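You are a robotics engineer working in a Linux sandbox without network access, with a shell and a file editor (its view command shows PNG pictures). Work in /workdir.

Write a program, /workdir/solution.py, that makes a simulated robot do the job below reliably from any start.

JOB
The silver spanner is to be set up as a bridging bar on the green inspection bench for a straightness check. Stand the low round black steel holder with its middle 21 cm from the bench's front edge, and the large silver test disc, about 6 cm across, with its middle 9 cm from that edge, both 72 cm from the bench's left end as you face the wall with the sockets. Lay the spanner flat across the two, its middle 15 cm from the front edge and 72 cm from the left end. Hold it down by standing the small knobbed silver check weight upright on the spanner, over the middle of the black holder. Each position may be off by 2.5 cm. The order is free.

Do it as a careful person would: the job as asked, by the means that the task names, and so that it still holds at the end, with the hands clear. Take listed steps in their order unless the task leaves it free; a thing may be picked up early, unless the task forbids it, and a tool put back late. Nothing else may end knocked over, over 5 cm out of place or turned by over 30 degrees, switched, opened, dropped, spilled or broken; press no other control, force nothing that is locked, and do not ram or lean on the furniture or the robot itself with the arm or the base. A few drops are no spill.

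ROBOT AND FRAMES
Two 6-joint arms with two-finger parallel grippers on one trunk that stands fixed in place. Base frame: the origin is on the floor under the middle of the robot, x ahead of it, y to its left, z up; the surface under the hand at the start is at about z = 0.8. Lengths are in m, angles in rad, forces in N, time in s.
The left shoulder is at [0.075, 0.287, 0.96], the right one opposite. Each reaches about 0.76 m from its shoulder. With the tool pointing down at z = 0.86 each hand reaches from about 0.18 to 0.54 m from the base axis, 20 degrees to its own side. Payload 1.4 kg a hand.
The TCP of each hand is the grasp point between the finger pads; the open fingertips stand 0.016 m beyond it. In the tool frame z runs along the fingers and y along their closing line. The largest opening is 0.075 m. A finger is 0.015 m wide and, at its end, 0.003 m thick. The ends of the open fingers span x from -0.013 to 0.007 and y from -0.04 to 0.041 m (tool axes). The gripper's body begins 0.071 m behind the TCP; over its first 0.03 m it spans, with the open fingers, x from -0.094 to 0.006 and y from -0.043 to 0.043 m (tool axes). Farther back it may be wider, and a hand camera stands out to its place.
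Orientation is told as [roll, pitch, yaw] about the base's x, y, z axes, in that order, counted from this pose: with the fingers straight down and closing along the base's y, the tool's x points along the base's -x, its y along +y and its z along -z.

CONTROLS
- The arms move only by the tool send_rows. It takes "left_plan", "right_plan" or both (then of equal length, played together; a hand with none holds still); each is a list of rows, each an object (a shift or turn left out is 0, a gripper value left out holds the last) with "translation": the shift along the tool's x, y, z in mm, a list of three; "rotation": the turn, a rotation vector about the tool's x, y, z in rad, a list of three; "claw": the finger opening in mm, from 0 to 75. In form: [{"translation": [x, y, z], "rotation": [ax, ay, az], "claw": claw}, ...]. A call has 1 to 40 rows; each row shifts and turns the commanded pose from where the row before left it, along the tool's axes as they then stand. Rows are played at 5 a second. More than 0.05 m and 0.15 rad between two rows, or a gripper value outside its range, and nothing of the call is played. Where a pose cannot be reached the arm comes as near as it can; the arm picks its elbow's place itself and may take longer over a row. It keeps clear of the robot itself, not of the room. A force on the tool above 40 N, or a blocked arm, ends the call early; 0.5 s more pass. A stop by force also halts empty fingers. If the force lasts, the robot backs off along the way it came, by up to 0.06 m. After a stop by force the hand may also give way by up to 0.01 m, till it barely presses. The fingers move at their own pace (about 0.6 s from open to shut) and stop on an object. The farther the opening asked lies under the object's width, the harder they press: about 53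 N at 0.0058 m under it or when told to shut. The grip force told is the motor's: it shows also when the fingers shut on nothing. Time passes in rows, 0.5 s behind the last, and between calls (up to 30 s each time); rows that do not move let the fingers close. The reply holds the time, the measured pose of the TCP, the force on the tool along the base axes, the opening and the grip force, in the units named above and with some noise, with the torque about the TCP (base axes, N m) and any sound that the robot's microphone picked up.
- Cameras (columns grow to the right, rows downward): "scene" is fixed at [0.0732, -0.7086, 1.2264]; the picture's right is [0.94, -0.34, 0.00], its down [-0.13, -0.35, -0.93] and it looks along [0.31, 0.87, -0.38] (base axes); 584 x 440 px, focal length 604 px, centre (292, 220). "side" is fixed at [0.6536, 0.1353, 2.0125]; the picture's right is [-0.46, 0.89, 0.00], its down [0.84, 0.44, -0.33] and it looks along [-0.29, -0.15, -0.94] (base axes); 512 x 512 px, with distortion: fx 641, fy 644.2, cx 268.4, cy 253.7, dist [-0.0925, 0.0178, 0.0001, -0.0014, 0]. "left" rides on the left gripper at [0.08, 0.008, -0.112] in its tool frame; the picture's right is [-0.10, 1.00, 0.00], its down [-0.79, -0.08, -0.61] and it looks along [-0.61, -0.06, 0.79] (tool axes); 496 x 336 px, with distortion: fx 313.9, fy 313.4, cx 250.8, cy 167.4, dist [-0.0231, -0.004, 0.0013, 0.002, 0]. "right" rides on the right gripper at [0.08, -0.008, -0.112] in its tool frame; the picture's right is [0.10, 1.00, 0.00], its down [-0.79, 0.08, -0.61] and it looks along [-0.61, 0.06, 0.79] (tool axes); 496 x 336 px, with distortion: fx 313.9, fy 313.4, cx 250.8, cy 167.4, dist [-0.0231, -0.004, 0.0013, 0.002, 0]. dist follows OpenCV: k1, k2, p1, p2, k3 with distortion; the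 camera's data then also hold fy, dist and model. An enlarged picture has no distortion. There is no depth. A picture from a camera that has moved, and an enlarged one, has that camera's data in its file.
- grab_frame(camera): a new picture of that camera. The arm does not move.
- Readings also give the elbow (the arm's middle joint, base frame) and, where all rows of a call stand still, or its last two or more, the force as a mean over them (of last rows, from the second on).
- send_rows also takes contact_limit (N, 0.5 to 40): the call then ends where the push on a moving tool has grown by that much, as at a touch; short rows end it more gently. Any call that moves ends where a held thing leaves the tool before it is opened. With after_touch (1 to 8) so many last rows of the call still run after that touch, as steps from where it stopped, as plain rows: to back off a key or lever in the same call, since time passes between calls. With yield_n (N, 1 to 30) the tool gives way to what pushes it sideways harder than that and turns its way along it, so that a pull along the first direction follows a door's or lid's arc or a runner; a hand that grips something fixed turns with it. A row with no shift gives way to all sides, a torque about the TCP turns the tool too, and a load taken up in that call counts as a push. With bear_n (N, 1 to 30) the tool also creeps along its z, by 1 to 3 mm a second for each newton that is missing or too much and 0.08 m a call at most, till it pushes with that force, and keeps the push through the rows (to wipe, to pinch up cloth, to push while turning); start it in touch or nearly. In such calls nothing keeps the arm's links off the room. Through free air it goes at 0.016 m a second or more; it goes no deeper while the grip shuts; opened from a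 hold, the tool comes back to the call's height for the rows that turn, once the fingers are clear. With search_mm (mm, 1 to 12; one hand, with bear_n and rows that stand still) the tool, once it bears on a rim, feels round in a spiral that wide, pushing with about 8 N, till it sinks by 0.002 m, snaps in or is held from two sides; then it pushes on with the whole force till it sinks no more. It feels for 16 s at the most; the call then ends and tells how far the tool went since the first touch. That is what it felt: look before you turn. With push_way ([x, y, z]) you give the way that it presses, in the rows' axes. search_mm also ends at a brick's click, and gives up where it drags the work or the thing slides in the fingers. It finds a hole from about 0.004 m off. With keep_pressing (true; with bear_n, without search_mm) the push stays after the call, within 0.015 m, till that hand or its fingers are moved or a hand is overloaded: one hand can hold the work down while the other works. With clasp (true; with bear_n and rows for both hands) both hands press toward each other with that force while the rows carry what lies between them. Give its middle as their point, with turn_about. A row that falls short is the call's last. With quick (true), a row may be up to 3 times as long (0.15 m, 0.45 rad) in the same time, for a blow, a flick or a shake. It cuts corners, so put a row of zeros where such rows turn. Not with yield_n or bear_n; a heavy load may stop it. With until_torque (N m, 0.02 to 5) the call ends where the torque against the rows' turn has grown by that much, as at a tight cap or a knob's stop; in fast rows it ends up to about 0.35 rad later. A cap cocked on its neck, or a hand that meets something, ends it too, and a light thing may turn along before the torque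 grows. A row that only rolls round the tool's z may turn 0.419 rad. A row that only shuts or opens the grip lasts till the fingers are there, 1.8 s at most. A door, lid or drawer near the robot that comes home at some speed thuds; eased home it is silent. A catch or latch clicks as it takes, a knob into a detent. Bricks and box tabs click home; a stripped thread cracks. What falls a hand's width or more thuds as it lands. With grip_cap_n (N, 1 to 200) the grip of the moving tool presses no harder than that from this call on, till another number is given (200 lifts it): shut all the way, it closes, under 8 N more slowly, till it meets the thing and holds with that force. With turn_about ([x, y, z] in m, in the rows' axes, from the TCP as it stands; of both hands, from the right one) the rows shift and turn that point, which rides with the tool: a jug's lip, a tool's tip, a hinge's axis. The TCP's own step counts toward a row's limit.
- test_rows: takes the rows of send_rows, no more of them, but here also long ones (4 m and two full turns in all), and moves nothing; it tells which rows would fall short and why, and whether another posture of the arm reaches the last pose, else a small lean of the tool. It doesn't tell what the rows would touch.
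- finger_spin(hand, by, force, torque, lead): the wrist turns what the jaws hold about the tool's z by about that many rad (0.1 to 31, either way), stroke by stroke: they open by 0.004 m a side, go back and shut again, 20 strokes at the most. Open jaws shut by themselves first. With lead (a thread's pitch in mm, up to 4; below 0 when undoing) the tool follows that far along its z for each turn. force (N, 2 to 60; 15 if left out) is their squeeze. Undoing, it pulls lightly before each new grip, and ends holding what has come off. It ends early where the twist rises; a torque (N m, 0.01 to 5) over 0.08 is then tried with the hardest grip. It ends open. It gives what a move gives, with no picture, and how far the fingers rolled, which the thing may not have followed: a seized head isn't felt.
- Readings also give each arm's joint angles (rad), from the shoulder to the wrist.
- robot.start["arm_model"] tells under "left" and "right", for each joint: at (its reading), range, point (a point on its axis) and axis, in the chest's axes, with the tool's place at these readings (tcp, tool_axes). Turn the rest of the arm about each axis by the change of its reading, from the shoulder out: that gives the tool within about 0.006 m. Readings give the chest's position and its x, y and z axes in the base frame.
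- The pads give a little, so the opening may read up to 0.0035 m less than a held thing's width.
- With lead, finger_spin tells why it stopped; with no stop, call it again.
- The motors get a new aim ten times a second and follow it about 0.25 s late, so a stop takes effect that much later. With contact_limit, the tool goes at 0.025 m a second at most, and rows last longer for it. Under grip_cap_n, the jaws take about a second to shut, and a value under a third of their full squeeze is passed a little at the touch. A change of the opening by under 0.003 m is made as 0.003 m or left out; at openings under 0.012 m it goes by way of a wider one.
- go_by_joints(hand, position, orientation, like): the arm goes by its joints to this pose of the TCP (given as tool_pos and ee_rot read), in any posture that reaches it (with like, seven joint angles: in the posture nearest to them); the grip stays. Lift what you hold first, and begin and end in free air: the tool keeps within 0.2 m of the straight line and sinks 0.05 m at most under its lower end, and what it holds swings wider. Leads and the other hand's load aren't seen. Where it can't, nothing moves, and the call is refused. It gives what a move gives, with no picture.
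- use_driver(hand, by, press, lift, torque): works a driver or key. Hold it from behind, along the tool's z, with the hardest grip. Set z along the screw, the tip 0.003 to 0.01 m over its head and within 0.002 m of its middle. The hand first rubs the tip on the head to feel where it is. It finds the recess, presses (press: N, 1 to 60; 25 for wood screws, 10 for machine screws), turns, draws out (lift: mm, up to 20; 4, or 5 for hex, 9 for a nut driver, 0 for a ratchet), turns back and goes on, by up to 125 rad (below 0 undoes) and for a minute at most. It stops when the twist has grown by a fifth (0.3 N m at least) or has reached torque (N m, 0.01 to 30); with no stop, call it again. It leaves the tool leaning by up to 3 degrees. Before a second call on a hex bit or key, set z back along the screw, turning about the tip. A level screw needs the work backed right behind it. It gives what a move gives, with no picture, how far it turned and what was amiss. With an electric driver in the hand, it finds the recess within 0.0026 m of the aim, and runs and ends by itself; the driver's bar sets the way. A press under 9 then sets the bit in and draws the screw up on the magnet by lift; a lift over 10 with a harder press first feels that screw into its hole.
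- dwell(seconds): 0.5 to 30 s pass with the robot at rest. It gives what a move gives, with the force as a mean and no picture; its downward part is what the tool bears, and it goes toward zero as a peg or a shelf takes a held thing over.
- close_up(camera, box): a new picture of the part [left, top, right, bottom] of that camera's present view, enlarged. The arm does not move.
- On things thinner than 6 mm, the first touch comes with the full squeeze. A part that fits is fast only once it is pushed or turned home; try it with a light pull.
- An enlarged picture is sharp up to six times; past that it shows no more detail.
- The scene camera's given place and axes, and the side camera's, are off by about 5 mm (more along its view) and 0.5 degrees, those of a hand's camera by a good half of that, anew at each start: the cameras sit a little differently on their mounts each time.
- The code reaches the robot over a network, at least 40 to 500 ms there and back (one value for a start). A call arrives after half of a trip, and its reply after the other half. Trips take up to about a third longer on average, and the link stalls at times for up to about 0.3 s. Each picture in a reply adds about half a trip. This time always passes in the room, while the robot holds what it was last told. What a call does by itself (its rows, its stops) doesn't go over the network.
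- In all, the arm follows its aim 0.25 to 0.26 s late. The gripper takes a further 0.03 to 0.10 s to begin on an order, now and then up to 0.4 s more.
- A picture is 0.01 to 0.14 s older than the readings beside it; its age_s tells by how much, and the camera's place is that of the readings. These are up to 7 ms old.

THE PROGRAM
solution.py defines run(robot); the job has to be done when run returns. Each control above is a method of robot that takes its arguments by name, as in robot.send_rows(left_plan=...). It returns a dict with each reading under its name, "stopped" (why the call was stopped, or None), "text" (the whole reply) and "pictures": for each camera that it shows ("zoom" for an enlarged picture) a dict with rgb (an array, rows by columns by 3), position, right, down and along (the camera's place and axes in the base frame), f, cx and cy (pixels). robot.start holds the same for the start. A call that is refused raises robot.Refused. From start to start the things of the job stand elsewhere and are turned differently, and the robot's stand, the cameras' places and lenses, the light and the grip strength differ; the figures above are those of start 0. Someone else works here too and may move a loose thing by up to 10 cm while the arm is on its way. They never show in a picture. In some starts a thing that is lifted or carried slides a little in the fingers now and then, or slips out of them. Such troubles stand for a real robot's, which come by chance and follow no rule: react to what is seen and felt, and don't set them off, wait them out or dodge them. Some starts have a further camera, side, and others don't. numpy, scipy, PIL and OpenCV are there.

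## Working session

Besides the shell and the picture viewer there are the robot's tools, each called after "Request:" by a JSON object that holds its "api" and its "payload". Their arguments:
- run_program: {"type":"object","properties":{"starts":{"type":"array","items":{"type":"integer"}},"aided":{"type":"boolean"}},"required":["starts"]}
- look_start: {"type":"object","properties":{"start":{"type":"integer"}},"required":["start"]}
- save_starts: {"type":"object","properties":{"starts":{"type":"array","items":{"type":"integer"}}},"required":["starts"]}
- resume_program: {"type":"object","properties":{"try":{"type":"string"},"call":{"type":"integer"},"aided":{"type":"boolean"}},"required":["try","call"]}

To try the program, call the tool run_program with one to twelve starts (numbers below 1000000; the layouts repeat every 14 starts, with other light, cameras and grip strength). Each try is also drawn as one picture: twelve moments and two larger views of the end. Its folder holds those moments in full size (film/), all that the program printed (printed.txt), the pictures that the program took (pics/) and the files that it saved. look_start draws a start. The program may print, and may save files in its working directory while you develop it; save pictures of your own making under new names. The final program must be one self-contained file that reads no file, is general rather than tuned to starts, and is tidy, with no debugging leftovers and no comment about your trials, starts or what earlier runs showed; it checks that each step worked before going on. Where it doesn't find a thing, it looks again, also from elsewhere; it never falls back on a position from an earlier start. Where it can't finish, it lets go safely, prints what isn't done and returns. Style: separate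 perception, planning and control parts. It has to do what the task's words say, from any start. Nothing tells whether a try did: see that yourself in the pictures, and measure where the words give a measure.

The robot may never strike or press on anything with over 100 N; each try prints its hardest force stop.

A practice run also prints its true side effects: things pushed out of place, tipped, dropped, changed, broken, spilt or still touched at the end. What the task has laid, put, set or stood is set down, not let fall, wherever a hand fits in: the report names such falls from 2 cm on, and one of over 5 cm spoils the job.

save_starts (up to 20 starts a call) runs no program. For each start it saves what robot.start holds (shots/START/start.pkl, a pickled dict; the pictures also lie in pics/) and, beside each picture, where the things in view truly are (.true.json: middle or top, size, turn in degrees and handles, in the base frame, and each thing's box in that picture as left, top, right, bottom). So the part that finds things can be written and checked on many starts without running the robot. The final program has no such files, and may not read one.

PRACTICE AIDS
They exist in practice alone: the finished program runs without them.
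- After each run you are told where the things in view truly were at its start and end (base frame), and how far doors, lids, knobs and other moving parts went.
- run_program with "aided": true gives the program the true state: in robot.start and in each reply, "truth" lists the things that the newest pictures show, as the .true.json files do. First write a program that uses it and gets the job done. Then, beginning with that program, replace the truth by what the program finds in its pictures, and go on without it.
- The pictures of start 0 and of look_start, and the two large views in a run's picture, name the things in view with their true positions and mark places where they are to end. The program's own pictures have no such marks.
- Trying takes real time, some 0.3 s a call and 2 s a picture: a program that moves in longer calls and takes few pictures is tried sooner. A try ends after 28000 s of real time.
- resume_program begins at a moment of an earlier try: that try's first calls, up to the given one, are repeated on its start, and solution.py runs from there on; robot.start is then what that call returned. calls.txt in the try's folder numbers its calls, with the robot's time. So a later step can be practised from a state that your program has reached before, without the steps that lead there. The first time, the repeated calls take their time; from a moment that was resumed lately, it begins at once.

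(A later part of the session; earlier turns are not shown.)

```bash
cd /workdir && sed -n 1,420p solution.py
```

```text
"""Set up a spanner as a bridging bar on the inspection bench.

The hands' cameras survey the bench. The scratches on its top tie the pictures
together, which calibrates both arms and gives a map. The bench's front edge and
left end fix the places of the holder, the disc, the spanner and the weight.
Each thing is measured again from close by, taken, carried low, set down and
checked.

Parts, in this order: geometry, perception, planning, control, the job.
Lengths are in m and angles in rad.
"""
import contextlib
import itertools
from dataclasses import dataclass, replace

import cv2
import numpy as np
from scipy import ndimage, optimize
from scipy.spatial.transform import Rotation

BENCH_Z = 0.8
UP = np.array([0.0, 0.0, 1.0])
HANDS = ("left", "right")
FULL_OPENING = 0.075


# ----------------------------------------------------------------------------
# Geometry
# ----------------------------------------------------------------------------

FINGERS_DOWN = np.diag([-1.0, 1.0, -1.0])
MOVING_JOINTS = [0, 1, 3, 4, 5, 6]


def rotation(vector):
    return cv2.Rodrigues(np.asarray(vector, float))[0]


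def rotation_vector(matrix):
    sine = 0.5 * np.array([matrix[2, 1] - matrix[1, 2], matrix[0, 2] - matrix[2, 0],
                           matrix[1, 0] - matrix[0, 1]])
    size = np.linalg.norm(sine)
    angle = np.arctan2(size, 0.5 * (np.trace(matrix) - 1))
    if angle > 3.0:
        return Rotation.from_matrix(matrix).as_rotvec()
    return sine * (angle / size) if size > 1e-12 else sine


def nearest_rotation(columns):
    return Rotation.from_matrix(np.array(columns, float).T).as_matrix()


def tool_axes(yaw, lean):
    """Tool axes with a level closing line; lean swings the fingers from down to ahead."""
    return rotation([0, 0, yaw]) @ rotation([0, -lean, 0]) @ FINGERS_DOWN


def heading(yaw):
    return np.array([np.cos(yaw), np.sin(yaw), 0.0])


def wrapped(angle):
    return (angle + np.pi) % (2 * np.pi) - np.pi


class Pose:
    """A place p and axes R (columns). A twist is a shift and a turn about p, in the outer axes."""

    def __init__(self, p, R=None):
        self.p = np.array(p, float)
        self.R = np.eye(3) if R is None else R

    def __matmul__(self, inner):
        return Pose(self.p + self.R @ inner.p, self.R @ inner.R)

    def inverse(self):
        return Pose(-self.R.T @ self.p, self.R.T)

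    def apply(self, points):
        return np.asarray(points) @ self.R.T + self.p

    def local(self, points):
        return (np.asarray(points) - self.p) @ self.R

    def shifted(self, shift):
        return Pose(self.p + shift, self.R)

    def twisted(self, twist):
        return Pose(self.p + twist[:3], rotation(twist[3:]) @ self.R)

    def twist_to(self, other):
        return np.concatenate([other.p - self.p, rotation_vector(other.R @ self.R.T)])

    def toward(self, other, share):
        return self.twisted(share * self.twist_to(other))

    @property
    def yaw(self):
        return np.arctan2(-self.R[0, 1], self.R[1, 1])

    @property
    def pitch(self):
        return np.arctan2(-self.R[2, 0], self.R[2, 2])


def turned_pose(place, yaw=0.0, pitch=0.0):
    """A pose with a level y axis."""
    return Pose(place, rotation([0, 0, yaw]) @ rotation([0, pitch, 0]))


UPRIGHT = turned_pose([0, 0, 0])


def level_distance(a, b):
    return np.linalg.norm((np.asarray(a) - b)[..., :2], axis=-1)


class ArmModel:
    """An arm's kinematics, and a linear model of how its true tool pose differs from the read one.

    The model's terms are joint offsets, sag of the three pitch joints, an offset
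    of the tool and an offset of the arm's base.
    """

    TERM_SPREAD = np.concatenate([np.full(6, 0.03), [0.02, 0.03, 0.05], np.full(3, 0.005), np.full(3, 0.06),
                                  np.full(3, 0.012), np.full(3, 0.01)])

    def __init__(self, start, hand):
        given = start["arm_model"][hand]
        chest = Pose(start["chest position"], nearest_rotation(start["chest axes"]))
        self.home = np.array(given["at"])[MOVING_JOINTS]
        self.limits = np.array(given["range"])[MOVING_JOINTS].T
        self.points = chest.apply(np.array(given["point"])[MOVING_JOINTS])
        axes = np.array(given["axis"])[MOVING_JOINTS] @ chest.R.T
        self.axes = axes / np.linalg.norm(axes, axis=1, keepdims=True)
        self.tool = chest @ Pose(given["tcp"], nearest_rotation(given["tool_axes"]))
        self.terms = np.zeros(len(self.TERM_SPREAD))
        self.residue = np.zeros(6)

    def chain(self, joints):
        """The read tool pose, the joints' places and the Jacobian."""
        link = Pose(np.zeros(3))
        points, axes = np.empty((6, 3)), np.empty((6, 3))
        for i in range(6):
            points[i], axes[i] = link.p + link.R @ self.points[i], link.R @ self.axes[i]
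            turn = rotation(self.axes[i] * (joints[i] - self.home[i]))
            link = link @ Pose(self.points[i] - turn @ self.points[i], turn)
        tool = link @ self.tool
        return tool, points, np.vstack([np.cross(axes, tool.p - points).T, axes.T])

    @staticmethod
    def _basis(tool, points, jacobian):
        basis = np.zeros((6, len(ArmModel.TERM_SPREAD)))
        basis[:, :6] = jacobian
        basis[:, 6:9] = jacobian[:, 1:4] * jacobian[2, 1:4]
        basis[:3, 9:12] = basis[3:, 12:15] = tool.R
        basis[:3, 15:18] = basis[3:, 18:21] = np.eye(3)
        basis[:3, 18:21] = np.cross(np.eye(3), tool.p - points[1]).T
        return basis

    def error_basis(self, joints):
        """The tool's twist for a unit of each term."""
        return self._basis(*self.chain(joints))

    def error(self, joints):
        return self.error_basis(joints) @ self.terms + self.residue

    def read_pose(self, joints):
        return self.chain(joints)[0]

    def true_pose(self, joints):
        return self.read_pose(joints).twisted(self.error(joints))

    def solve(self, pose, seed, margin=0.04, slack=0.0):
        """The joint angles near seed that truly put the tool at pose, or within slack of it; or None."""
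        joints = np.array(seed, float)
        weights = np.array([1, 1, 1, 0.2, 0.2, 0.2])
        before = np.inf
        for step in range(40):
            tool, points, jacobian = self.chain(joints)
            tool = tool.twisted(self._basis(tool, points, jacobian) @ self.terms + self.residue)
            miss = weights * tool.twist_to(pose)
            size = np.linalg.norm(miss)
            if size < 1e-4:
                return joints
            if step > 6 and size > 0.97 * before:
                break
            before = size
            jacobian = weights[:, None] * jacobian
            change = np.linalg.solve(jacobian.T @ jacobian + 2e-5 * np.eye(6), jacobian.T @ miss)
            joints = joints + change * min(1.0, 0.5 / np.abs(change).max())
            joints = np.clip(joints, self.limits[0] + margin, self.limits[1] - margin)
        return joints if size < slack else None

    def azimuth(self, point):
        """The direction of a point from the arm's upright axis."""
        return np.arctan2(point[1] - self.points[0, 1], point[0] - self.points[0, 0])

    def facing(self, point):
        """The start posture, turned toward a point."""
        return np.r_[self.azimuth(point), self.home[1:5], 0.0]


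def finger_corners(opening, side):
    """Corners of a convex body round one finger, in the tool frame; side is 1 or -1."""
    inner = opening / 2
    return np.array([[x, side * (inner + out), z]
                     for z, xs, outs in ((0.016, (-0.007, 0.007), (0.0, 0.003)),
                                         (-0.071, (-0.094, 0.007), (0.0, 0.024)))
                     for x in xs for out in outs])


def body_corners(opening):
    half = max(0.043, opening / 2 + 0.024)
    return np.array(list(itertools.product((-0.094, 0.017), (-half, half), (-0.069, -0.101))))


# ----------------------------------------------------------------------------
# Perception: pictures
# ----------------------------------------------------------------------------

def blurred(image, sigma):
    return cv2.GaussianBlur(image, (0, 0), sigma)


def masked_blur(image, mask, sigma):
    return blurred(image * mask, sigma) / (blurred(mask, sigma) + 1e-5)


def shrunk(mask, pixels):
    return cv2.erode(mask.astype(np.uint8), np.ones((2 * pixels + 1,) * 2, np.uint8)) > 0


def framed(shape, margin):
    return np.pad(np.ones((shape[0] - 2 * margin, shape[1] - 2 * margin), bool), margin)


def sample(image, pixels):
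    """Bilinear samples at pixels [..., 2]; 0 outside the image."""
    flat = pixels.reshape(-1, 2).astype(np.float32)
    count, width = len(flat), 1024
    flat = np.vstack([flat, np.zeros((width - count % width, 2), np.float32)])
    values = cv2.remap(image, flat.reshape(-1, width, 2), None, cv2.INTER_LINEAR)
    return values.reshape((-1,) + image.shape[2:])[:count].reshape(pixels.shape[:-1] + image.shape[2:])


class HandCamera:
    """Where a hand's camera sits on its tool, and what grey looks like to it."""

    def __init__(self, start, hand):
        picture = start["pictures"][hand]
        eye = Pose(picture["position"], nearest_rotation([picture[axis] for axis in ("right", "down", "along")]))
        self.mount = reported_pose(start, hand).inverse() @ eye
        self.grey = np.ones(3, np.float32)


def reported_pose(reply, hand):
    turn = Rotation.from_euler("xyz", reply[hand + "_ee_rot"]).as_matrix()
    return Pose(reply[hand + "_tool_pos"], turn @ FINGERS_DOWN)


def reported_joints(reply, hand):
    return np.array(reply[hand + "_joint angles"])[MOVING_JOINTS]


class View:
    """A hand camera's picture without distortion, and the pose of the tool that took it."""

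    def __init__(self, picture, hand, camera, arm, reply):
        self.hand, self.camera, self.arm = hand, camera, arm
        self.K = np.array([[picture["f"], 0, picture["cx"] - 0.5],
                           [0, picture.get("fy", picture["f"]), picture["cy"] - 0.5], [0, 0, 1.0]])
        self.rgb = np.ascontiguousarray(picture["rgb"], np.uint8)
        self.inside = np.ones(self.rgb.shape[:2], bool)
        if "dist" in picture:
            maps = cv2.initUndistortRectifyMap(self.K, np.array(picture["dist"], float), None, self.K,
                                               self.rgb.shape[1::-1], cv2.CV_32FC1)
            self.inside = cv2.remap(self.inside.astype(np.uint8), *maps, cv2.INTER_NEAREST) > 0
            self.rgb = cv2.remap(self.rgb, *maps, cv2.INTER_CUBIC, borderMode=cv2.BORDER_REPLICATE)
        self.read = reported_pose(reply, hand)
        self.basis = arm.error_basis(reported_joints(reply, hand))
        self.opening = reply[hand + "_width"]
        self.residue = np.zeros(6)

    @property
    def tool(self):
        return self.read.twisted(self.basis @ self.arm.terms + self.residue)

    @property
    def eye(self):
        return self.tool @ self.camera.mount

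    def project(self, points, eye=None):
        seen = (eye or self.eye).local(points) @ self.K.T
        return seen[..., :2] / np.maximum(seen[..., 2:], 1e-3)

    def on_plane(self, pixels, z=BENCH_Z):
        eye = self.eye
        rays = np.concatenate([pixels, np.ones(pixels.shape[:-1] + (1,))], -1) @ (eye.R @ np.linalg.inv(self.K)).T
        return eye.p + rays * (z - eye.p[2]) / np.minimum(rays[..., 2:], -1e-3)

    def outline_mask(self, bodies, eye):
        """The pixels covered by convex bodies, each given by its corners."""
        mask = np.zeros(self.rgb.shape[:2], np.uint8)
        for corners in bodies:
            pixels = np.clip(self.project(corners, eye), -5000, 5000)
            cv2.fillConvexPoly(mask, cv2.convexHull(np.round(pixels).astype(np.int32)), 1)
        return mask > 0

    def edge_picture(self, points, tangents):
        """Edges, given by points some millimetres apart, drawn with their directions as doubled angles."""
        picture = np.zeros(self.rgb.shape[:2] + (2,), np.float32)
        strokes = np.clip(self.project(points[:, None] + tangents[:, None] * [[-0.003], [0.003]]), -5000, 5000)
        width = int(1 + 0.004 * self.K[0, 0] / np.linalg.norm(points.mean(0) - self.eye.p))
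        for start, end in strokes:
            angle = 2 * np.angle((end - start) @ [1, 1j])
            cv2.line(picture, np.round(start).astype(int), np.round(end).astype(int),
                     (np.cos(angle), np.sin(angle)), width)
        return picture @ np.array([1, 1j], np.complex64)

    def gripper_mask(self):
        bodies = [finger_corners(self.opening, 1), finger_corners(self.opening, -1), body_corners(self.opening)]
        return self.outline_mask(bodies, self.camera.mount)

    def clear(self, margin=3):
        """The pixels that show the room and not the gripper."""
        return shrunk(self.inside & ~self.gripper_mask(), margin)

    def colours(self, sigma=0.8):
        """Log brightness, greenness and redness (both 0 for grey things) of each pixel."""
        logs = np.log(blurred(self.rgb.astype(np.float32), sigma) / self.camera.grey + 6)
        return logs.mean(2), logs[..., 1] - 0.5 * (logs[..., 0] + logs[..., 2]), logs[..., 0] - logs[..., 2]

    def bench_mask(self):
        """The pixels with the muted green of the bench."""
        brightness, greenness, _ = self.colours(1.2)
        return (greenness > 0.085) & (greenness < 0.42) & (brightness > 3.5)


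def fingertip_pixel(green, expected):
    """The top of the finger's outline near the expected pixel, in a picture of greenness."""
    half, scale = 32, 4
    u, v = np.round(expected).astype(int)
    window = blurred(green, 0.6)[v - half:v + half, u - half:u + half]
    window = cv2.resize(window, None, fx=scale, fy=scale, interpolation=cv2.INTER_CUBIC)
    labels, _ = ndimage.label(window < 0.5 * np.median(window[:half * scale]))
    at_foot = labels[-1][labels[-1] > 0]
    if not len(at_foot):
        return None
    rows, columns = np.nonzero(labels == np.bincount(at_foot).argmax())
    if rows.min() == 0:
        return None
    top = np.array([columns[rows < rows.min() + 2 * scale].mean() + 0.5, rows.min()])
    return top / scale - 0.5 + [u - half, v - half]


def calibrate_camera(camera, views):
    """Find the camera's colour cast, and its true place on the tool, from the open fingers."""
    if not views:
        return
    view = views[0]
    stack = np.array([each.rgb for each in views], np.float32)
    grey = np.median(stack.mean(0)[shrunk(view.gripper_mask(), 14)], axis=0)
    camera.grey = (grey / grey.mean()).astype(np.float32)
    stack /= camera.grey
    green = np.percentile(stack[..., 1] - 0.5 * (stack[..., 0] + stack[..., 2]), (50, 65, 80), axis=0).mean(0)
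    tips = np.array([[0.006, side * (FULL_OPENING / 2 + 0.0019), 0.0156] for side in (-1, 1)])
    seen = [fingertip_pixel(green.astype(np.float32), pixel) for pixel in view.project(tips, camera.mount)]
    if any(pixel is None for pixel in seen):
        return
    fit = optimize.least_squares(lambda shift: (view.project(tips, camera.mount.shifted(shift)) - seen).ravel(),
                                 np.zeros(3), x_scale=0.001)
    if np.abs(fit.fun).max() < 3 and np.linalg.norm(fit.x) < 0.016:
        camera.mount = camera.mount.shifted(fit.x)
# ----------------------------------------------------------------------------
# Perception: a map of the bench's scratches calibrates the arms
# ----------------------------------------------------------------------------

class Sheet:
    """The fine texture of the bench top on a level grid of 1 mm; cell (i, j) lies at origin + (i, j) mm."""

    PATCH = 22

    def __init__(self, origin, texture, weight):
        self.origin, self.texture, self.weight = np.array(origin, int), texture, weight
        self._corners = None

    @classmethod
    def of(cls, view, hidden=None, reach=0.52):
        usable = view.clear() & shrunk(view.bench_mask(), 3)
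        if hidden is not None:
            usable &= ~hidden
        eye = view.eye
        spots = view.on_plane(np.argwhere(usable[::6, ::6])[:, ::-1] * 6.0)
        spots = spots[np.linalg.norm(spots - eye.p, axis=1) < reach]
        if len(spots) < 20:
            return cls((0, 0), np.zeros((8, 8), np.float32), np.zeros((8, 8), np.float32))
        origin = np.floor(spots[:, :2].min(0) * 1000) - 5
        rows, columns = (spots[:, :2].max(0) * 1000 - origin + 5).astype(int)
        corner = np.array([origin[0] / 1000, origin[1] / 1000, BENCH_Z]) - eye.p
        warp = view.K @ eye.R.T @ np.column_stack([[0, 0.001, 0], [0.001, 0, 0], corner])
        finest = view.K[0, 0] * 0.001 / np.median(np.linalg.norm(spots - eye.p, axis=1))
        source = np.dstack([view.colours(max(0.3, 0.35 * finest))[0], usable.astype(np.float32)])
        flat = cv2.warpPerspective(source, warp, (int(columns), int(rows)),
                                   flags=cv2.INTER_LINEAR | cv2.WARP_INVERSE_MAP)
        xs, ys = corner[0] + 0.001 * np.arange(rows)[:, None], corner[1] + 0.001 * np.arange(columns)
        distance = np.sqrt(xs ** 2 + ys ** 2 + corner[2] ** 2)
        mask = ((flat[..., 1] > 0.99) & (distance < reach)).astype(np.float32)
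        texture = masked_blur(flat[..., 0], mask, 1.0) - masked_blur(flat[..., 0], mask, 3.0)
        weight = mask * (0.3 / np.maximum(distance, 0.25)) ** 3
        return cls(origin, np.clip(texture, -0.025, 0.025) * mask, weight.astype(np.float32))

    @classmethod
    def mosaic(cls, sheets):
        sheets = [sheet for sheet in sheets if sheet.weight.any()]
        origin = np.min([sheet.origin for sheet in sheets], 0)
        size = np.max([sheet.origin + sheet.texture.shape for sheet in sheets], 0) - origin
        texture, weight = np.zeros(size, np.float32), np.zeros(size, np.float32)
        for sheet in sheets:
            (i, j), (rows, columns) = sheet.origin - origin, sheet.texture.shape
```

```bash
cd /workdir && sed -n 420,880p solution.py
```

```text
            (i, j), (rows, columns) = sheet.origin - origin, sheet.texture.shape
            texture[i:i + rows, j:j + columns] += sheet.texture * sheet.weight
            weight[i:i + rows, j:j + columns] += sheet.weight
        return cls(origin, texture / (weight + 1e-6), weight)

    def window(self, image, centre, half):
        low = centre - self.origin - half
        high = low + 2 * half + 1
        start, end = np.maximum(low, 0), np.minimum(high, image.shape)
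        out = np.zeros((2 * half + 1,) * 2, np.float32)
        if (end > start).all():
            out[start[0] - low[0]:end[0] - low[0], start[1] - low[1]:end[1] - low[1]] = \
                image[start[0]:end[0], start[1]:end[1]]
        return out

    def covers(self, cell):
        i, j = cell - self.origin
        return 0 <= i < self.weight.shape[0] and 0 <= j < self.weight.shape[1] and self.weight[i, j] > 0

    def corners(self):
        """Well spread cells round which the texture fixes both directions."""
        if self._corners is None:
            allowed = cv2.blur((self.weight > 0).astype(np.float32), (2 * self.PATCH,) * 2,
                               borderType=cv2.BORDER_CONSTANT) > 0.65
            found = cv2.goodFeaturesToTrack(blurred(self.texture, 0.8), 90, 0.01, 20,
                                            mask=allowed.astype(np.uint8), blockSize=self.PATCH + 8)
            self._corners = [] if found is None else list(found[:, 0, ::-1].astype(int) + self.origin)
        return self._corners

    def match(self, other, radius):
        """Places here and in the other sheet (m) that show the same scratches, and their weights."""
        here, there, weights = [], [], []
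        for cell in self.corners():
            if not other.covers(cell):
                continue
            patch = self.window(self.texture, cell, self.PATCH)
            area = other.window(other.texture, cell, self.PATCH + radius)
            scores = cv2.matchTemplate(area, patch, cv2.TM_CCORR_NORMED)
            i, j = np.unravel_index(scores.argmax(), scores.shape)
            if scores[i, j] < 0.38 or min(i, j) < 1 or max(i, j) >= 2 * radius:
                continue
            s = scores[i - 1:i + 2, j - 1:j + 2].astype(float)
            mixed = (s[0, 2] + s[2, 0] - s[0, 0] - s[2, 2]) / 4
            curve = np.array([[2 * s[1, 1] - s[0, 1] - s[2, 1], mixed], [mixed, 2 * s[1, 1] - s[1, 0] - s[1, 2]]])
            if np.linalg.eigvalsh(curve)[0] < 0.012:
                continue
            peak = np.array([i, j]) - radius + np.linalg.solve(curve, [s[2, 1] - s[0, 1], s[1, 2] - s[1, 0]]) / 2
            here.append(cell)
            there.append(cell + peak)
            weights.append(np.linalg.cholesky(curve).T * 3000 / np.sqrt(1.15 - s[1, 1]))
        if len(here) < 5:
            return None
        here, there = np.array(here, float), np.array(there)
        _, agreeing = cv2.estimateAffine2D(here, there, ransacReprojThreshold=1.2 + 0.07 * radius)
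        if agreeing is None or agreeing.sum() < (7 if radius > 12 else 5):
            return None
        keep = agreeing[:, 0] > 0
        lift = lambda cells: np.column_stack([cells[keep] / 1000, np.full(keep.sum(), BENCH_Z)])
        return lift(here), lift(there), np.array(weights)[keep]


@dataclass
class Ties:
    """Pixels of a view that show the same spots as pixels of another view, or as places on the map."""
    view: View
    pixels: np.ndarray
    other: View
    targets: np.ndarray
    weights: np.ndarray


def spot_motion(view, spots):
    """How the spots where a view's rays meet the bench move with a twist of its tool."""
    rays, arms = spots - view.eye.p, spots - view.tool.p
    along_bench = np.zeros((len(spots), 2, 3))
    along_bench[:, 0, 0] = along_bench[:, 1, 1] = 1
    along_bench[:, :, 2] = -rays[:, :2] / rays[:, 2:]
    return np.concatenate([along_bench, np.cross(arms[:, None], along_bench)], axis=2)


def adjust(views, all_ties, steps=5):
    """Fit the arms' error terms, and a small residue for each view, to the ties."""
    arms = list(dict.fromkeys(view.arm for view in views))
    count = len(ArmModel.TERM_SPREAD)
    first = count * len(arms)
    columns = {view: np.r_[count * arms.index(view.arm) + np.arange(count), first + 6 * k + np.arange(6)]
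               for k, view in enumerate(views)}
    spreads = [ArmModel.TERM_SPREAD] * len(arms) + [np.repeat([0.0012, 0.005], 3)] * len(views)
    prior = np.diag(np.concatenate(spreads) ** -2.0)
    for view in views:
        where = columns[view][:count]
        prior[np.ix_(where, where)] += view.basis[:3].T @ view.basis[:3] / 0.015 ** 2
    for step in range(steps):
        state = np.concatenate([arm.terms for arm in arms] + [view.residue for view in views])
        normal, gradient = prior.copy(), prior @ state
        for ties in all_ties:
            spots = ties.view.on_plane(ties.pixels)
            targets = ties.other.on_plane(ties.targets) if ties.other else ties.targets
            miss = np.einsum("nij,nj->ni", ties.weights, (spots - targets)[:, :2])
            trust = 1 / np.sqrt(1 + (miss ** 2).sum(1) / (4.0 * 3 ** (steps - 1 - step)))
            sides = [(ties.view, 1)] + ([(ties.other, -1)] if ties.other else [])
            rows = np.concatenate([sign * spot_motion(view, spots) @ np.hstack([view.basis, np.eye(6)])
                                   for view, sign in sides], axis=2)
            rows = (trust[:, None, None] * ties.weights @ rows).reshape(2 * len(spots), -1)
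            where = np.concatenate([columns[view] for view, _ in sides])
            np.add.at(normal, np.ix_(where, where), rows.T @ rows)
            np.add.at(gradient, where, rows.T @ (trust[:, None] * miss).ravel())
        state = state - np.linalg.solve(normal, gradient)
        for k, arm in enumerate(arms):
            arm.terms = state[count * k:count * (k + 1)]
        for k, view in enumerate(views):
            view.residue = state[first + 6 * k:first + 6 * (k + 1)]


class BenchMap:
    """Built from the survey's views; later views are placed on it and keep the arms' models true."""

    def __init__(self, views):
        for radius in (40, 30, 12, 5):
            sheets = [Sheet.of(view) for view in views]
            all_ties = []
            for (view, sheet), (other, other_sheet) in itertools.combinations(zip(views, sheets), 2):
                found = sheet.match(other_sheet, radius)
                if found:
                    all_ties.append(Ties(view, view.project(found[0]), other, other.project(found[1]), found[2]))
            adjust(views, all_ties)
        self.sheet = Sheet.mosaic([Sheet.of(view) for view in views])
        self.ties = {hand: [] for hand in HANDS}
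        for view in views:
            self.ties[view.hand] += self._tie(view, 4)

    def _tie(self, view, radius, hidden=None):
        found = Sheet.of(view, hidden).match(self.sheet, radius)
        return [Ties(view, view.project(found[0]), None, found[1], found[2])] if found else []

    def place(self, view, hidden=None):
        """Refine the view's pose on the map; tells whether its scratches were recognised."""
        earlier, newest = self.ties[view.hand], []
        for radius in (20, 6):
            newest = self._tie(view, radius, hidden) or newest
            if newest:
                adjust([ties.view for ties in earlier + newest], earlier + newest, steps=3)
        earlier += newest
        view.arm.residue = view.residue
        return bool(newest)


# ----------------------------------------------------------------------------
# Perception: the bench's edges and its clutter
# ----------------------------------------------------------------------------

def border_spots(view):
    """Spots at bench height where the bench's green ends, and the level directions out of the green."""
    green = cv2.morphologyEx(view.bench_mask().astype(np.uint8), cv2.MORPH_OPEN, np.ones((3, 3), np.uint8))
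    green = ndimage.binary_fill_holes(green)
    pixels = np.argwhere(green & ~shrunk(green, 1) & view.clear(8) & framed(green.shape, 4))[::2, ::-1]
    soft = blurred(green.astype(np.float32), 3)
    slope = np.stack([cv2.Sobel(soft, -1, 1, 0), cv2.Sobel(soft, -1, 0, 1)], -1)[pixels[:, 1], pixels[:, 0]]
    slope /= np.linalg.norm(slope, axis=1, keepdims=True) + 1e-9
    spots = view.on_plane(pixels * 1.0)
    along = view.on_plane(pixels + slope @ [[0, 1], [-1, 0]]) - spots
    outward = np.cross(along, UP)
    outward *= -np.sign(np.sum(outward * (view.on_plane(pixels + slope) - spots), axis=1))[:, None]
    outward /= np.linalg.norm(outward, axis=1, keepdims=True) + 1e-12
    near = np.linalg.norm(spots - view.eye.p, axis=1) < 0.6
    return spots[near], outward[near], np.tile(view.eye.p, (near.sum(), 1))


def find_edge(borders, green_spots, directions):
    """The bench's edge that faces in one of these directions: (direction, offset along it), or None.

    Seen from outside, the green ends at the foot of the top's side face, so that face's height is fitted too.
    """
    spots, outward, eyes = borders
    best = (0, None, None)
    for direction in directions:
        normal = heading(direction)
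        offsets = np.sort(spots[outward @ normal > 0.9] @ normal)
        offsets = offsets[offsets > np.percentile(green_spots @ normal, 98.5) - 0.02]
        counts = np.searchsorted(offsets, offsets + 0.012) - np.arange(len(offsets))
        if len(counts) and counts.max() > best[0]:
            best = (counts.max(), direction, offsets[counts.argmax()] + 0.006)
    count, direction, offset = best
    if count < 60:
        return None
    near = (outward @ heading(direction) > 0.9) & (np.abs(spots @ heading(direction) - offset) < 0.03)
    spots, eyes = spots[near], eyes[near]

    def misses(values):
        normal = heading(values[0])
        slant = np.maximum((eyes - spots) @ normal, 0) / (eyes[:, 2] - BENCH_Z)
        return np.r_[spots @ normal - slant * values[2] - values[1], 0.1 * (values[2] - 0.03)]

    fit = optimize.least_squares(misses, [direction, offset, 0.03], loss="cauchy", f_scale=0.002, x_scale=0.01)
    return fit.x[0], fit.x[1]


def find_bench_corner(views):
    """The bench's front left corner, with x from the front edge to the wall and y leftward; or None."""
    borders = [np.concatenate(part) for part in zip(*map(border_spots, views))]
    green_spots = []
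    for view in views:
        spots = view.on_plane(np.argwhere(shrunk(view.bench_mask() & view.clear(), 4)[::8, ::8])[:, ::-1] * 8.0)
        green_spots.append(spots[np.linalg.norm(spots - view.eye.p, axis=1) < 0.6])
    green_spots = np.concatenate(green_spots)
    front = find_edge(borders, green_spots, np.pi + np.radians(np.arange(-30, 30.1)))
    if front is None:
        return None
    left = find_edge(borders, green_spots, [front[0] - np.pi / 2])
    if left is None:
        return None
    corner = np.linalg.solve([heading(front[0]), heading(left[0]), UP], [front[1], left[1], BENCH_Z])
    return Pose(corner, rotation([0, 0, front[0] - np.pi]))


class Relief:
    """How high the clutter may stand: a column is clear from where views see bare bench through it."""

    CELL = 0.005
    ORIGIN = np.array([0.1, -0.75, BENCH_Z])
    SIZE = (160, 300, 56)

    def __init__(self, corner):
        cells = np.stack(np.meshgrid(*map(np.arange, self.SIZE[:2]), [0], indexing="ij"), -1)[:, :, 0]
        self.spots = self.ORIGIN + self.CELL * cells
        self.lowest_two = np.full((2,) + self.SIZE[:2], self.SIZE[2])
        on_bench = corner.local(self.spots)
        self.lowest_two[0, (on_bench[..., 0] < 0.015) | (on_bench[..., 1] > -0.015)] = 0
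        self.distances = None

    def carve(self, view):
        eye = view.eye
        bare = (shrunk(view.bench_mask(), 1) & view.clear()).astype(np.uint8)
        levels = np.full(self.SIZE[:2], self.SIZE[2])
        for level in reversed(range(min(self.SIZE[2], int((eye.p[2] - BENCH_Z - 0.02) / self.CELL)))):
            origin = self.ORIGIN + level * self.CELL * UP
            plane = np.column_stack([[0, self.CELL, 0], [self.CELL, 0, 0], origin - eye.p])
            levels[cv2.warpPerspective(bare, view.K @ eye.R.T @ plane, self.SIZE[1::-1],
                                       flags=cv2.INTER_NEAREST | cv2.WARP_INVERSE_MAP) > 0] = level
        self.lowest_two = np.sort(np.concatenate([self.lowest_two, levels[None]]), axis=0)[:2]

    def exempt(self, centres, radii):
        """Round patches where loose things lie are no clutter."""
        for centre, radius in zip(centres, radii):
            self.lowest_two[0, np.linalg.norm((self.spots - centre)[..., :2], axis=2) < radius + 0.004] = 0

    def update(self):
        levels = np.where(self.lowest_two[0] > 1, self.lowest_two[1], 0)
        free = np.arange(self.SIZE[2]) >= levels[..., None]
        self.distances = self.CELL * ndimage.distance_transform_edt(free).astype(np.float32)

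    def distance(self, points):
        """Each point's distance from the clutter, as of the last update."""
        cells = np.moveaxis((points - self.ORIGIN) / self.CELL, -1, 0)
        return ndimage.map_coordinates(self.distances, cells, order=1, mode="nearest")


# ----------------------------------------------------------------------------
# Perception: the things of the job
# ----------------------------------------------------------------------------

def circle(radius, z, count, x=0.0):
    """Points on a level circle, and its tangents."""
    angles = (np.arange(count) + 0.5) * 2 * np.pi / count
    cos, sin, zero = np.cos(angles), np.sin(angles), np.zeros(count)
    return np.column_stack([x + radius * cos, radius * sin, zero + z]), np.column_stack([-sin, cos, zero])


class RoundShape:
    """A turned thing, standing on the origin. Its profile and its visible rims are (radius, height) in mm."""

    round = True

    def __init__(self, name, profile, rims, face, tones, sure):
        self.name, self.tones, self.sure = name, tones, sure
        self.profile, self.rims = np.array(profile) / 1000, np.array(rims) / 1000
        self.radius, self.height = self.profile.max(0)
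        self.faces = np.vstack([circle(r / 1000, z / 1000, 8)[0] for r, z in face])
        self.corners = np.vstack([circle(r, z, 12)[0] for r, z in self.profile])
        self.discs = np.array([[0, 0, z, self.radius] for z in (0, 0.7 * self.height)])
        self.lever = 0.6 * self.height

    def top_at(self, spots):
        """The height of its top at each spot; nan beside it."""
        return np.where(level_distance(spots, 0) < self.radius, self.height, np.nan)

    def surround(self, eye):
        """Spots on the bench beside the thing that it does not hide."""
        spots = circle(self.radius + 0.008, 0, 16)[0]
        return spots[spots[:, :2] @ eye[:2] > -0.3 * self.radius * np.linalg.norm(eye[:2])]

    def edges(self, eye):
        """Points and tangents of the edges seen from eye."""
        parts = [circle(r, z, int(12 + 900 * r)) for r, z in self.rims]
        across = np.cross(UP, eye) / (np.linalg.norm(eye[:2]) + 1e-9)
        for (r0, z0), (r1, z1) in zip(self.profile, self.profile[1:]):
            if r0 == r1 and np.linalg.norm(eye[:2]) > 0.5 * abs(eye[2]):
                for z, side in itertools.product(np.arange(z0 + 0.002, z1, 0.003), (-1, 1)):
                    parts.append(([side * r0 * across + z * UP], [UP]))
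        points, tangents = (np.vstack(part) for part in zip(*parts))
        rays = (eye - points) / np.linalg.norm(eye - points, axis=1, keepdims=True)
        probes = points[:, None] + rays[:, None] * np.arange(0.002, 0.05, 0.002)[:, None]
        walls = np.interp(probes[..., 2], self.profile[:, 1], self.profile[:, 0], left=0, right=0)
        seen = (np.linalg.norm(probes[..., :2], axis=2) > walls - 0.0004).all(1)
        return points[seen], tangents[seen]


class LyingLook:
    """How a polished round thing looks on its side, with its -x up.

    Its flanks mirror the bench, so that only a band along its top stands out.
    """

    tones = (1, 0.6)

    def __init__(self, shape):
        self.shape = shape
        self.zs = np.arange(0.002, shape.height, 0.003)
        self.radii = np.interp(self.zs, *shape.profile.T[::-1])
        self.faces = np.column_stack([-self.radii, 0 * self.zs, self.zs])

    def surround(self, eye):
        """Spots that are not in the band: beyond the foot, and beside the narrow parts."""
        radius, narrow = self.shape.radius, self.zs[self.radii < 0.7 * self.shape.radius]
        return np.array([[0, side * 1.2 * radius, z] for side in (-1, 1) for z in (-0.008, *narrow[1:])])

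    def edges(self, eye):
        angles = np.arctan2(eye[1], -eye[0]) / 2 + np.linspace(-1, 1, 7) * np.pi / 4
        normals = np.column_stack([-np.cos(angles), np.sin(angles), 0 * angles])
        parts = [(r * normals + z * UP, np.cross(UP, normals)) for r, z in self.shape.rims]
        parts += [(r * normals[[0, -1]] + z * UP, [UP, UP]) for r, z in zip(self.radii, self.zs)]
        return tuple(np.vstack(part) for part in zip(*parts))


class SpannerShape:
    """The spanner at rest on the origin, with x from its ring to its open head."""

    name, round, tones, sure = "spanner", False, (1, 0.5), 0.6
    height, lever = 0.009, 0.07
    RING_X, RING_RADIUS, RING_BORE = -0.0767, 0.0103, 0.007
    HEAD_X, HEAD_RADIUS, HEAD_TOP = 0.0723, 0.0147, 0.0058

    def __init__(self):
        xs = np.linspace(-0.064, 0.056, 25)
        halves = np.interp(xs, [-0.064, -0.058, 0, 0.04, 0.058], [0.0065, 0.006, 0.0066, 0.0072, 0.0093])
        shaft = np.column_stack([xs, halves, np.interp(xs, [-0.066, 0.058], [0.0062, 0.005])])
        parts = [(side, np.gradient(side, axis=0)) for side in (shaft, shaft * [1, -1, 1])]
        for x, radius, z, hidden in ((self.RING_X, self.RING_RADIUS, self.height, (0.8, 1.1)),
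                                     (self.RING_X, self.RING_BORE, self.height, (1.1, 1.1)),
                                     (self.HEAD_X, self.HEAD_RADIUS, self.HEAD_TOP, (0.6, 0.75))):
            points, tangents = circle(radius, z, int(12 + 1200 * radius), x)
            seen = (tangents[:, 1] < hidden[0]) & (tangents[:, 1] > -hidden[1])
            parts.append((points[seen], tangents[seen]))
        self.points, tangents = (np.vstack(part) for part in zip(*parts))
        self.tangents = tangents / np.linalg.norm(tangents, axis=1, keepdims=True)
        self.faces = shaft[::2] * [1, 0, 1]
        self.beside = np.vstack([(shaft[1::4] + [0, 0.008, 0]) * [1, side, 0] for side in (-1, 1)])
        self.corners = np.vstack([circle(radius, z, 12, x)[0] for z in (0, self.height)
                                  for x, radius in ((self.RING_X, self.RING_RADIUS), (self.HEAD_X, self.HEAD_RADIUS))])
        xs = np.linspace(self.RING_X, self.HEAD_X, 13)
        self.discs = np.column_stack([xs, 0 * xs, 0 * xs, np.where(xs > 0.06, self.HEAD_RADIUS, self.RING_RADIUS)])

    def top_at(self, spots):
        over = level_distance(spots[:, None], self.discs[:, :3]) < self.discs[:, 3]
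        return np.where(over[:, 0], self.height, np.where(over.any(1), self.HEAD_TOP, np.nan))

    def surround(self, eye):
        return self.beside

    def edges(self, eye):
        return self.points, self.tangents


HOLDER = RoundShape("holder", profile=[(26, 0), (26, 6), (24, 6.1), (24, 18)],
                    rims=[(26, 0), (25.7, 6), (23.6, 18), (7.2, 18)], face=[(12, 18), (19, 18)],
                    tones=(0, 1), sure=0.45)
DISC = RoundShape("disc", profile=[(32, 0), (32, 15)], rims=[(32, 0), (31.6, 14.7)], face=[(12, 15), (26, 15)],
                  tones=(1, 0.4), sure=0.45)
WEIGHT = RoundShape("weight", profile=[(12, 0), (12, 22), (10.8, 23), (4.5, 23.1), (4.5, 29), (7.5, 30.4),
                                       (7.5, 33.4), (6.3, 35)],
                    rims=[(12, 0), (11.6, 22.4), (6.9, 34.3)], face=[(4, 35), (9.5, 23)],
                    tones=(1, 1), sure=0.42)
SPANNER = SpannerShape()
SHAPES = (HOLDER, DISC, SPANNER, WEIGHT)
SUPPORTS = {HOLDER: (), DISC: (), SPANNER: (HOLDER, DISC), WEIGHT: (HOLDER, DISC, SPANNER)}


def toppled(shape, pose):
    return shape.round and pose.pitch > 0.8


def look_of(shape, pose):
    return LyingLook(shape) if toppled(shape, pose) else shape


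def turns_freely(shape, pose):
    """Whether the thing is the same at any yaw."""
    return shape.round and not toppled(shape, pose)


def on_its_side(shape):
    """A round thing's pose when it lies on the origin and points along x."""
    return turned_pose([-0.3 * shape.height, 0, shape.radius], pitch=np.pi / 2)


class Evidence:
    """What a view shows at each pixel, and how well a shape at a pose agrees with that."""

    def __init__(self, view, hidden=False, claimed=()):
        self.view, self.eye = view, view.eye
        self.known = view.clear(2) & framed(view.inside.shape, 2) & np.logical_not(hidden)
        brightness, greenness, redness = view.colours(0.7)
        slopes = sum((cv2.Sobel(layer, -1, 1, 0) / 8 + 1j * cv2.Sobel(layer, -1, 0, 1) / 8) ** 2
                     for layer in (brightness, 1.5 * greenness))
        slope = np.sqrt(slopes) * 10000
        thin = cv2.Canny(slope.real.astype(np.int16), slope.imag.astype(np.int16), 60, 60, L2gradient=True) > 0
        for edges in claimed:
            thin &= (slopes * edges.conj()).real >= -0.7 * np.abs(slopes)
        slopes *= (thin & self.known) / (np.abs(slopes) + 0.02 ** 2)
        self.doubled = np.dstack([slopes.real, slopes.imag]).astype(np.float32)
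        self.ridges = {}
        green = view.bench_mask()
        level = np.median(brightness[green & self.known]) if (green & self.known).any() else brightness.mean()
        grey = np.clip((0.12 - greenness) / 0.05, 0, 1) * np.clip((0.4 - np.abs(redness)) / 0.15, 0, 1)
        dark = np.clip((level - brightness) / 0.3 + 0.3, 0, 1)
        kinds = np.dstack([grey * (1 - dark), grey * dark, green, self.known])
        self.kinds = (kinds * self.known[..., None]).astype(np.float32)

    def _ridge(self, width):
        """Edge directions (doubled angles), spread over about that many pixels."""
        level = int(np.clip(round(2 * np.log2(width)), 0, 7))
        if level not in self.ridges:
            sigma = 2 ** (level / 2)
            self.ridges[level] = np.dstack([2.5 * sigma * blurred(self.doubled, sigma), self.known]).astype(np.float32)
        return self.ridges[level]

    def _pixels(self, points, places, axes):
        return self.view.project(places[:, None] + points @ axes.transpose(0, 2, 1), self.eye)

    def edge_support(self, edges, places, axes, slack):
        """For each pose the share of the edges in view that are found within slack, and the share in view."""
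        points, tangents = edges
        pixels = self._pixels(points, places, axes)
        ways = (self._pixels(points + 0.01 * tangents, places, axes) - pixels) @ [1, 1j]
        ways = -ways ** 2 / (np.abs(ways) ** 2 + 1e-9)
        width = slack * self.view.K[0, 0] / np.linalg.norm(places.mean(0) - self.eye.p)
        found = sample(self._ridge(width), pixels)
        support = np.tanh(1.5 * (found[..., 0] * ways.real + found[..., 1] * ways.imag))
        seen = found[..., 2].mean(1)
        return support.mean(1) / np.maximum(seen, 0.3), seen

    def colour_support(self, look, eye, places, axes):
        """For each pose the share of its face with the right colour, and that of green beside it."""
        face, beside = (sample(self.kinds, self._pixels(points, places, axes)).mean(1)
                        for points in (look.faces, look.surround(eye)))
        return face[:, :2] @ look.tones / np.maximum(face[:, 3], 0.3), beside[:, 2] / np.maximum(beside[:, 3], 0.3)

    def fit(self, shape, pose, moves, slack):
        """The best pose nearby; moves are the twists for a step of 1 m, and slack is the first step."""
        moves = np.array(moves, float)
        steps = np.array(list(itertools.product((0, -1, 1, -2, 2), repeat=len(moves)))) @ moves
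```

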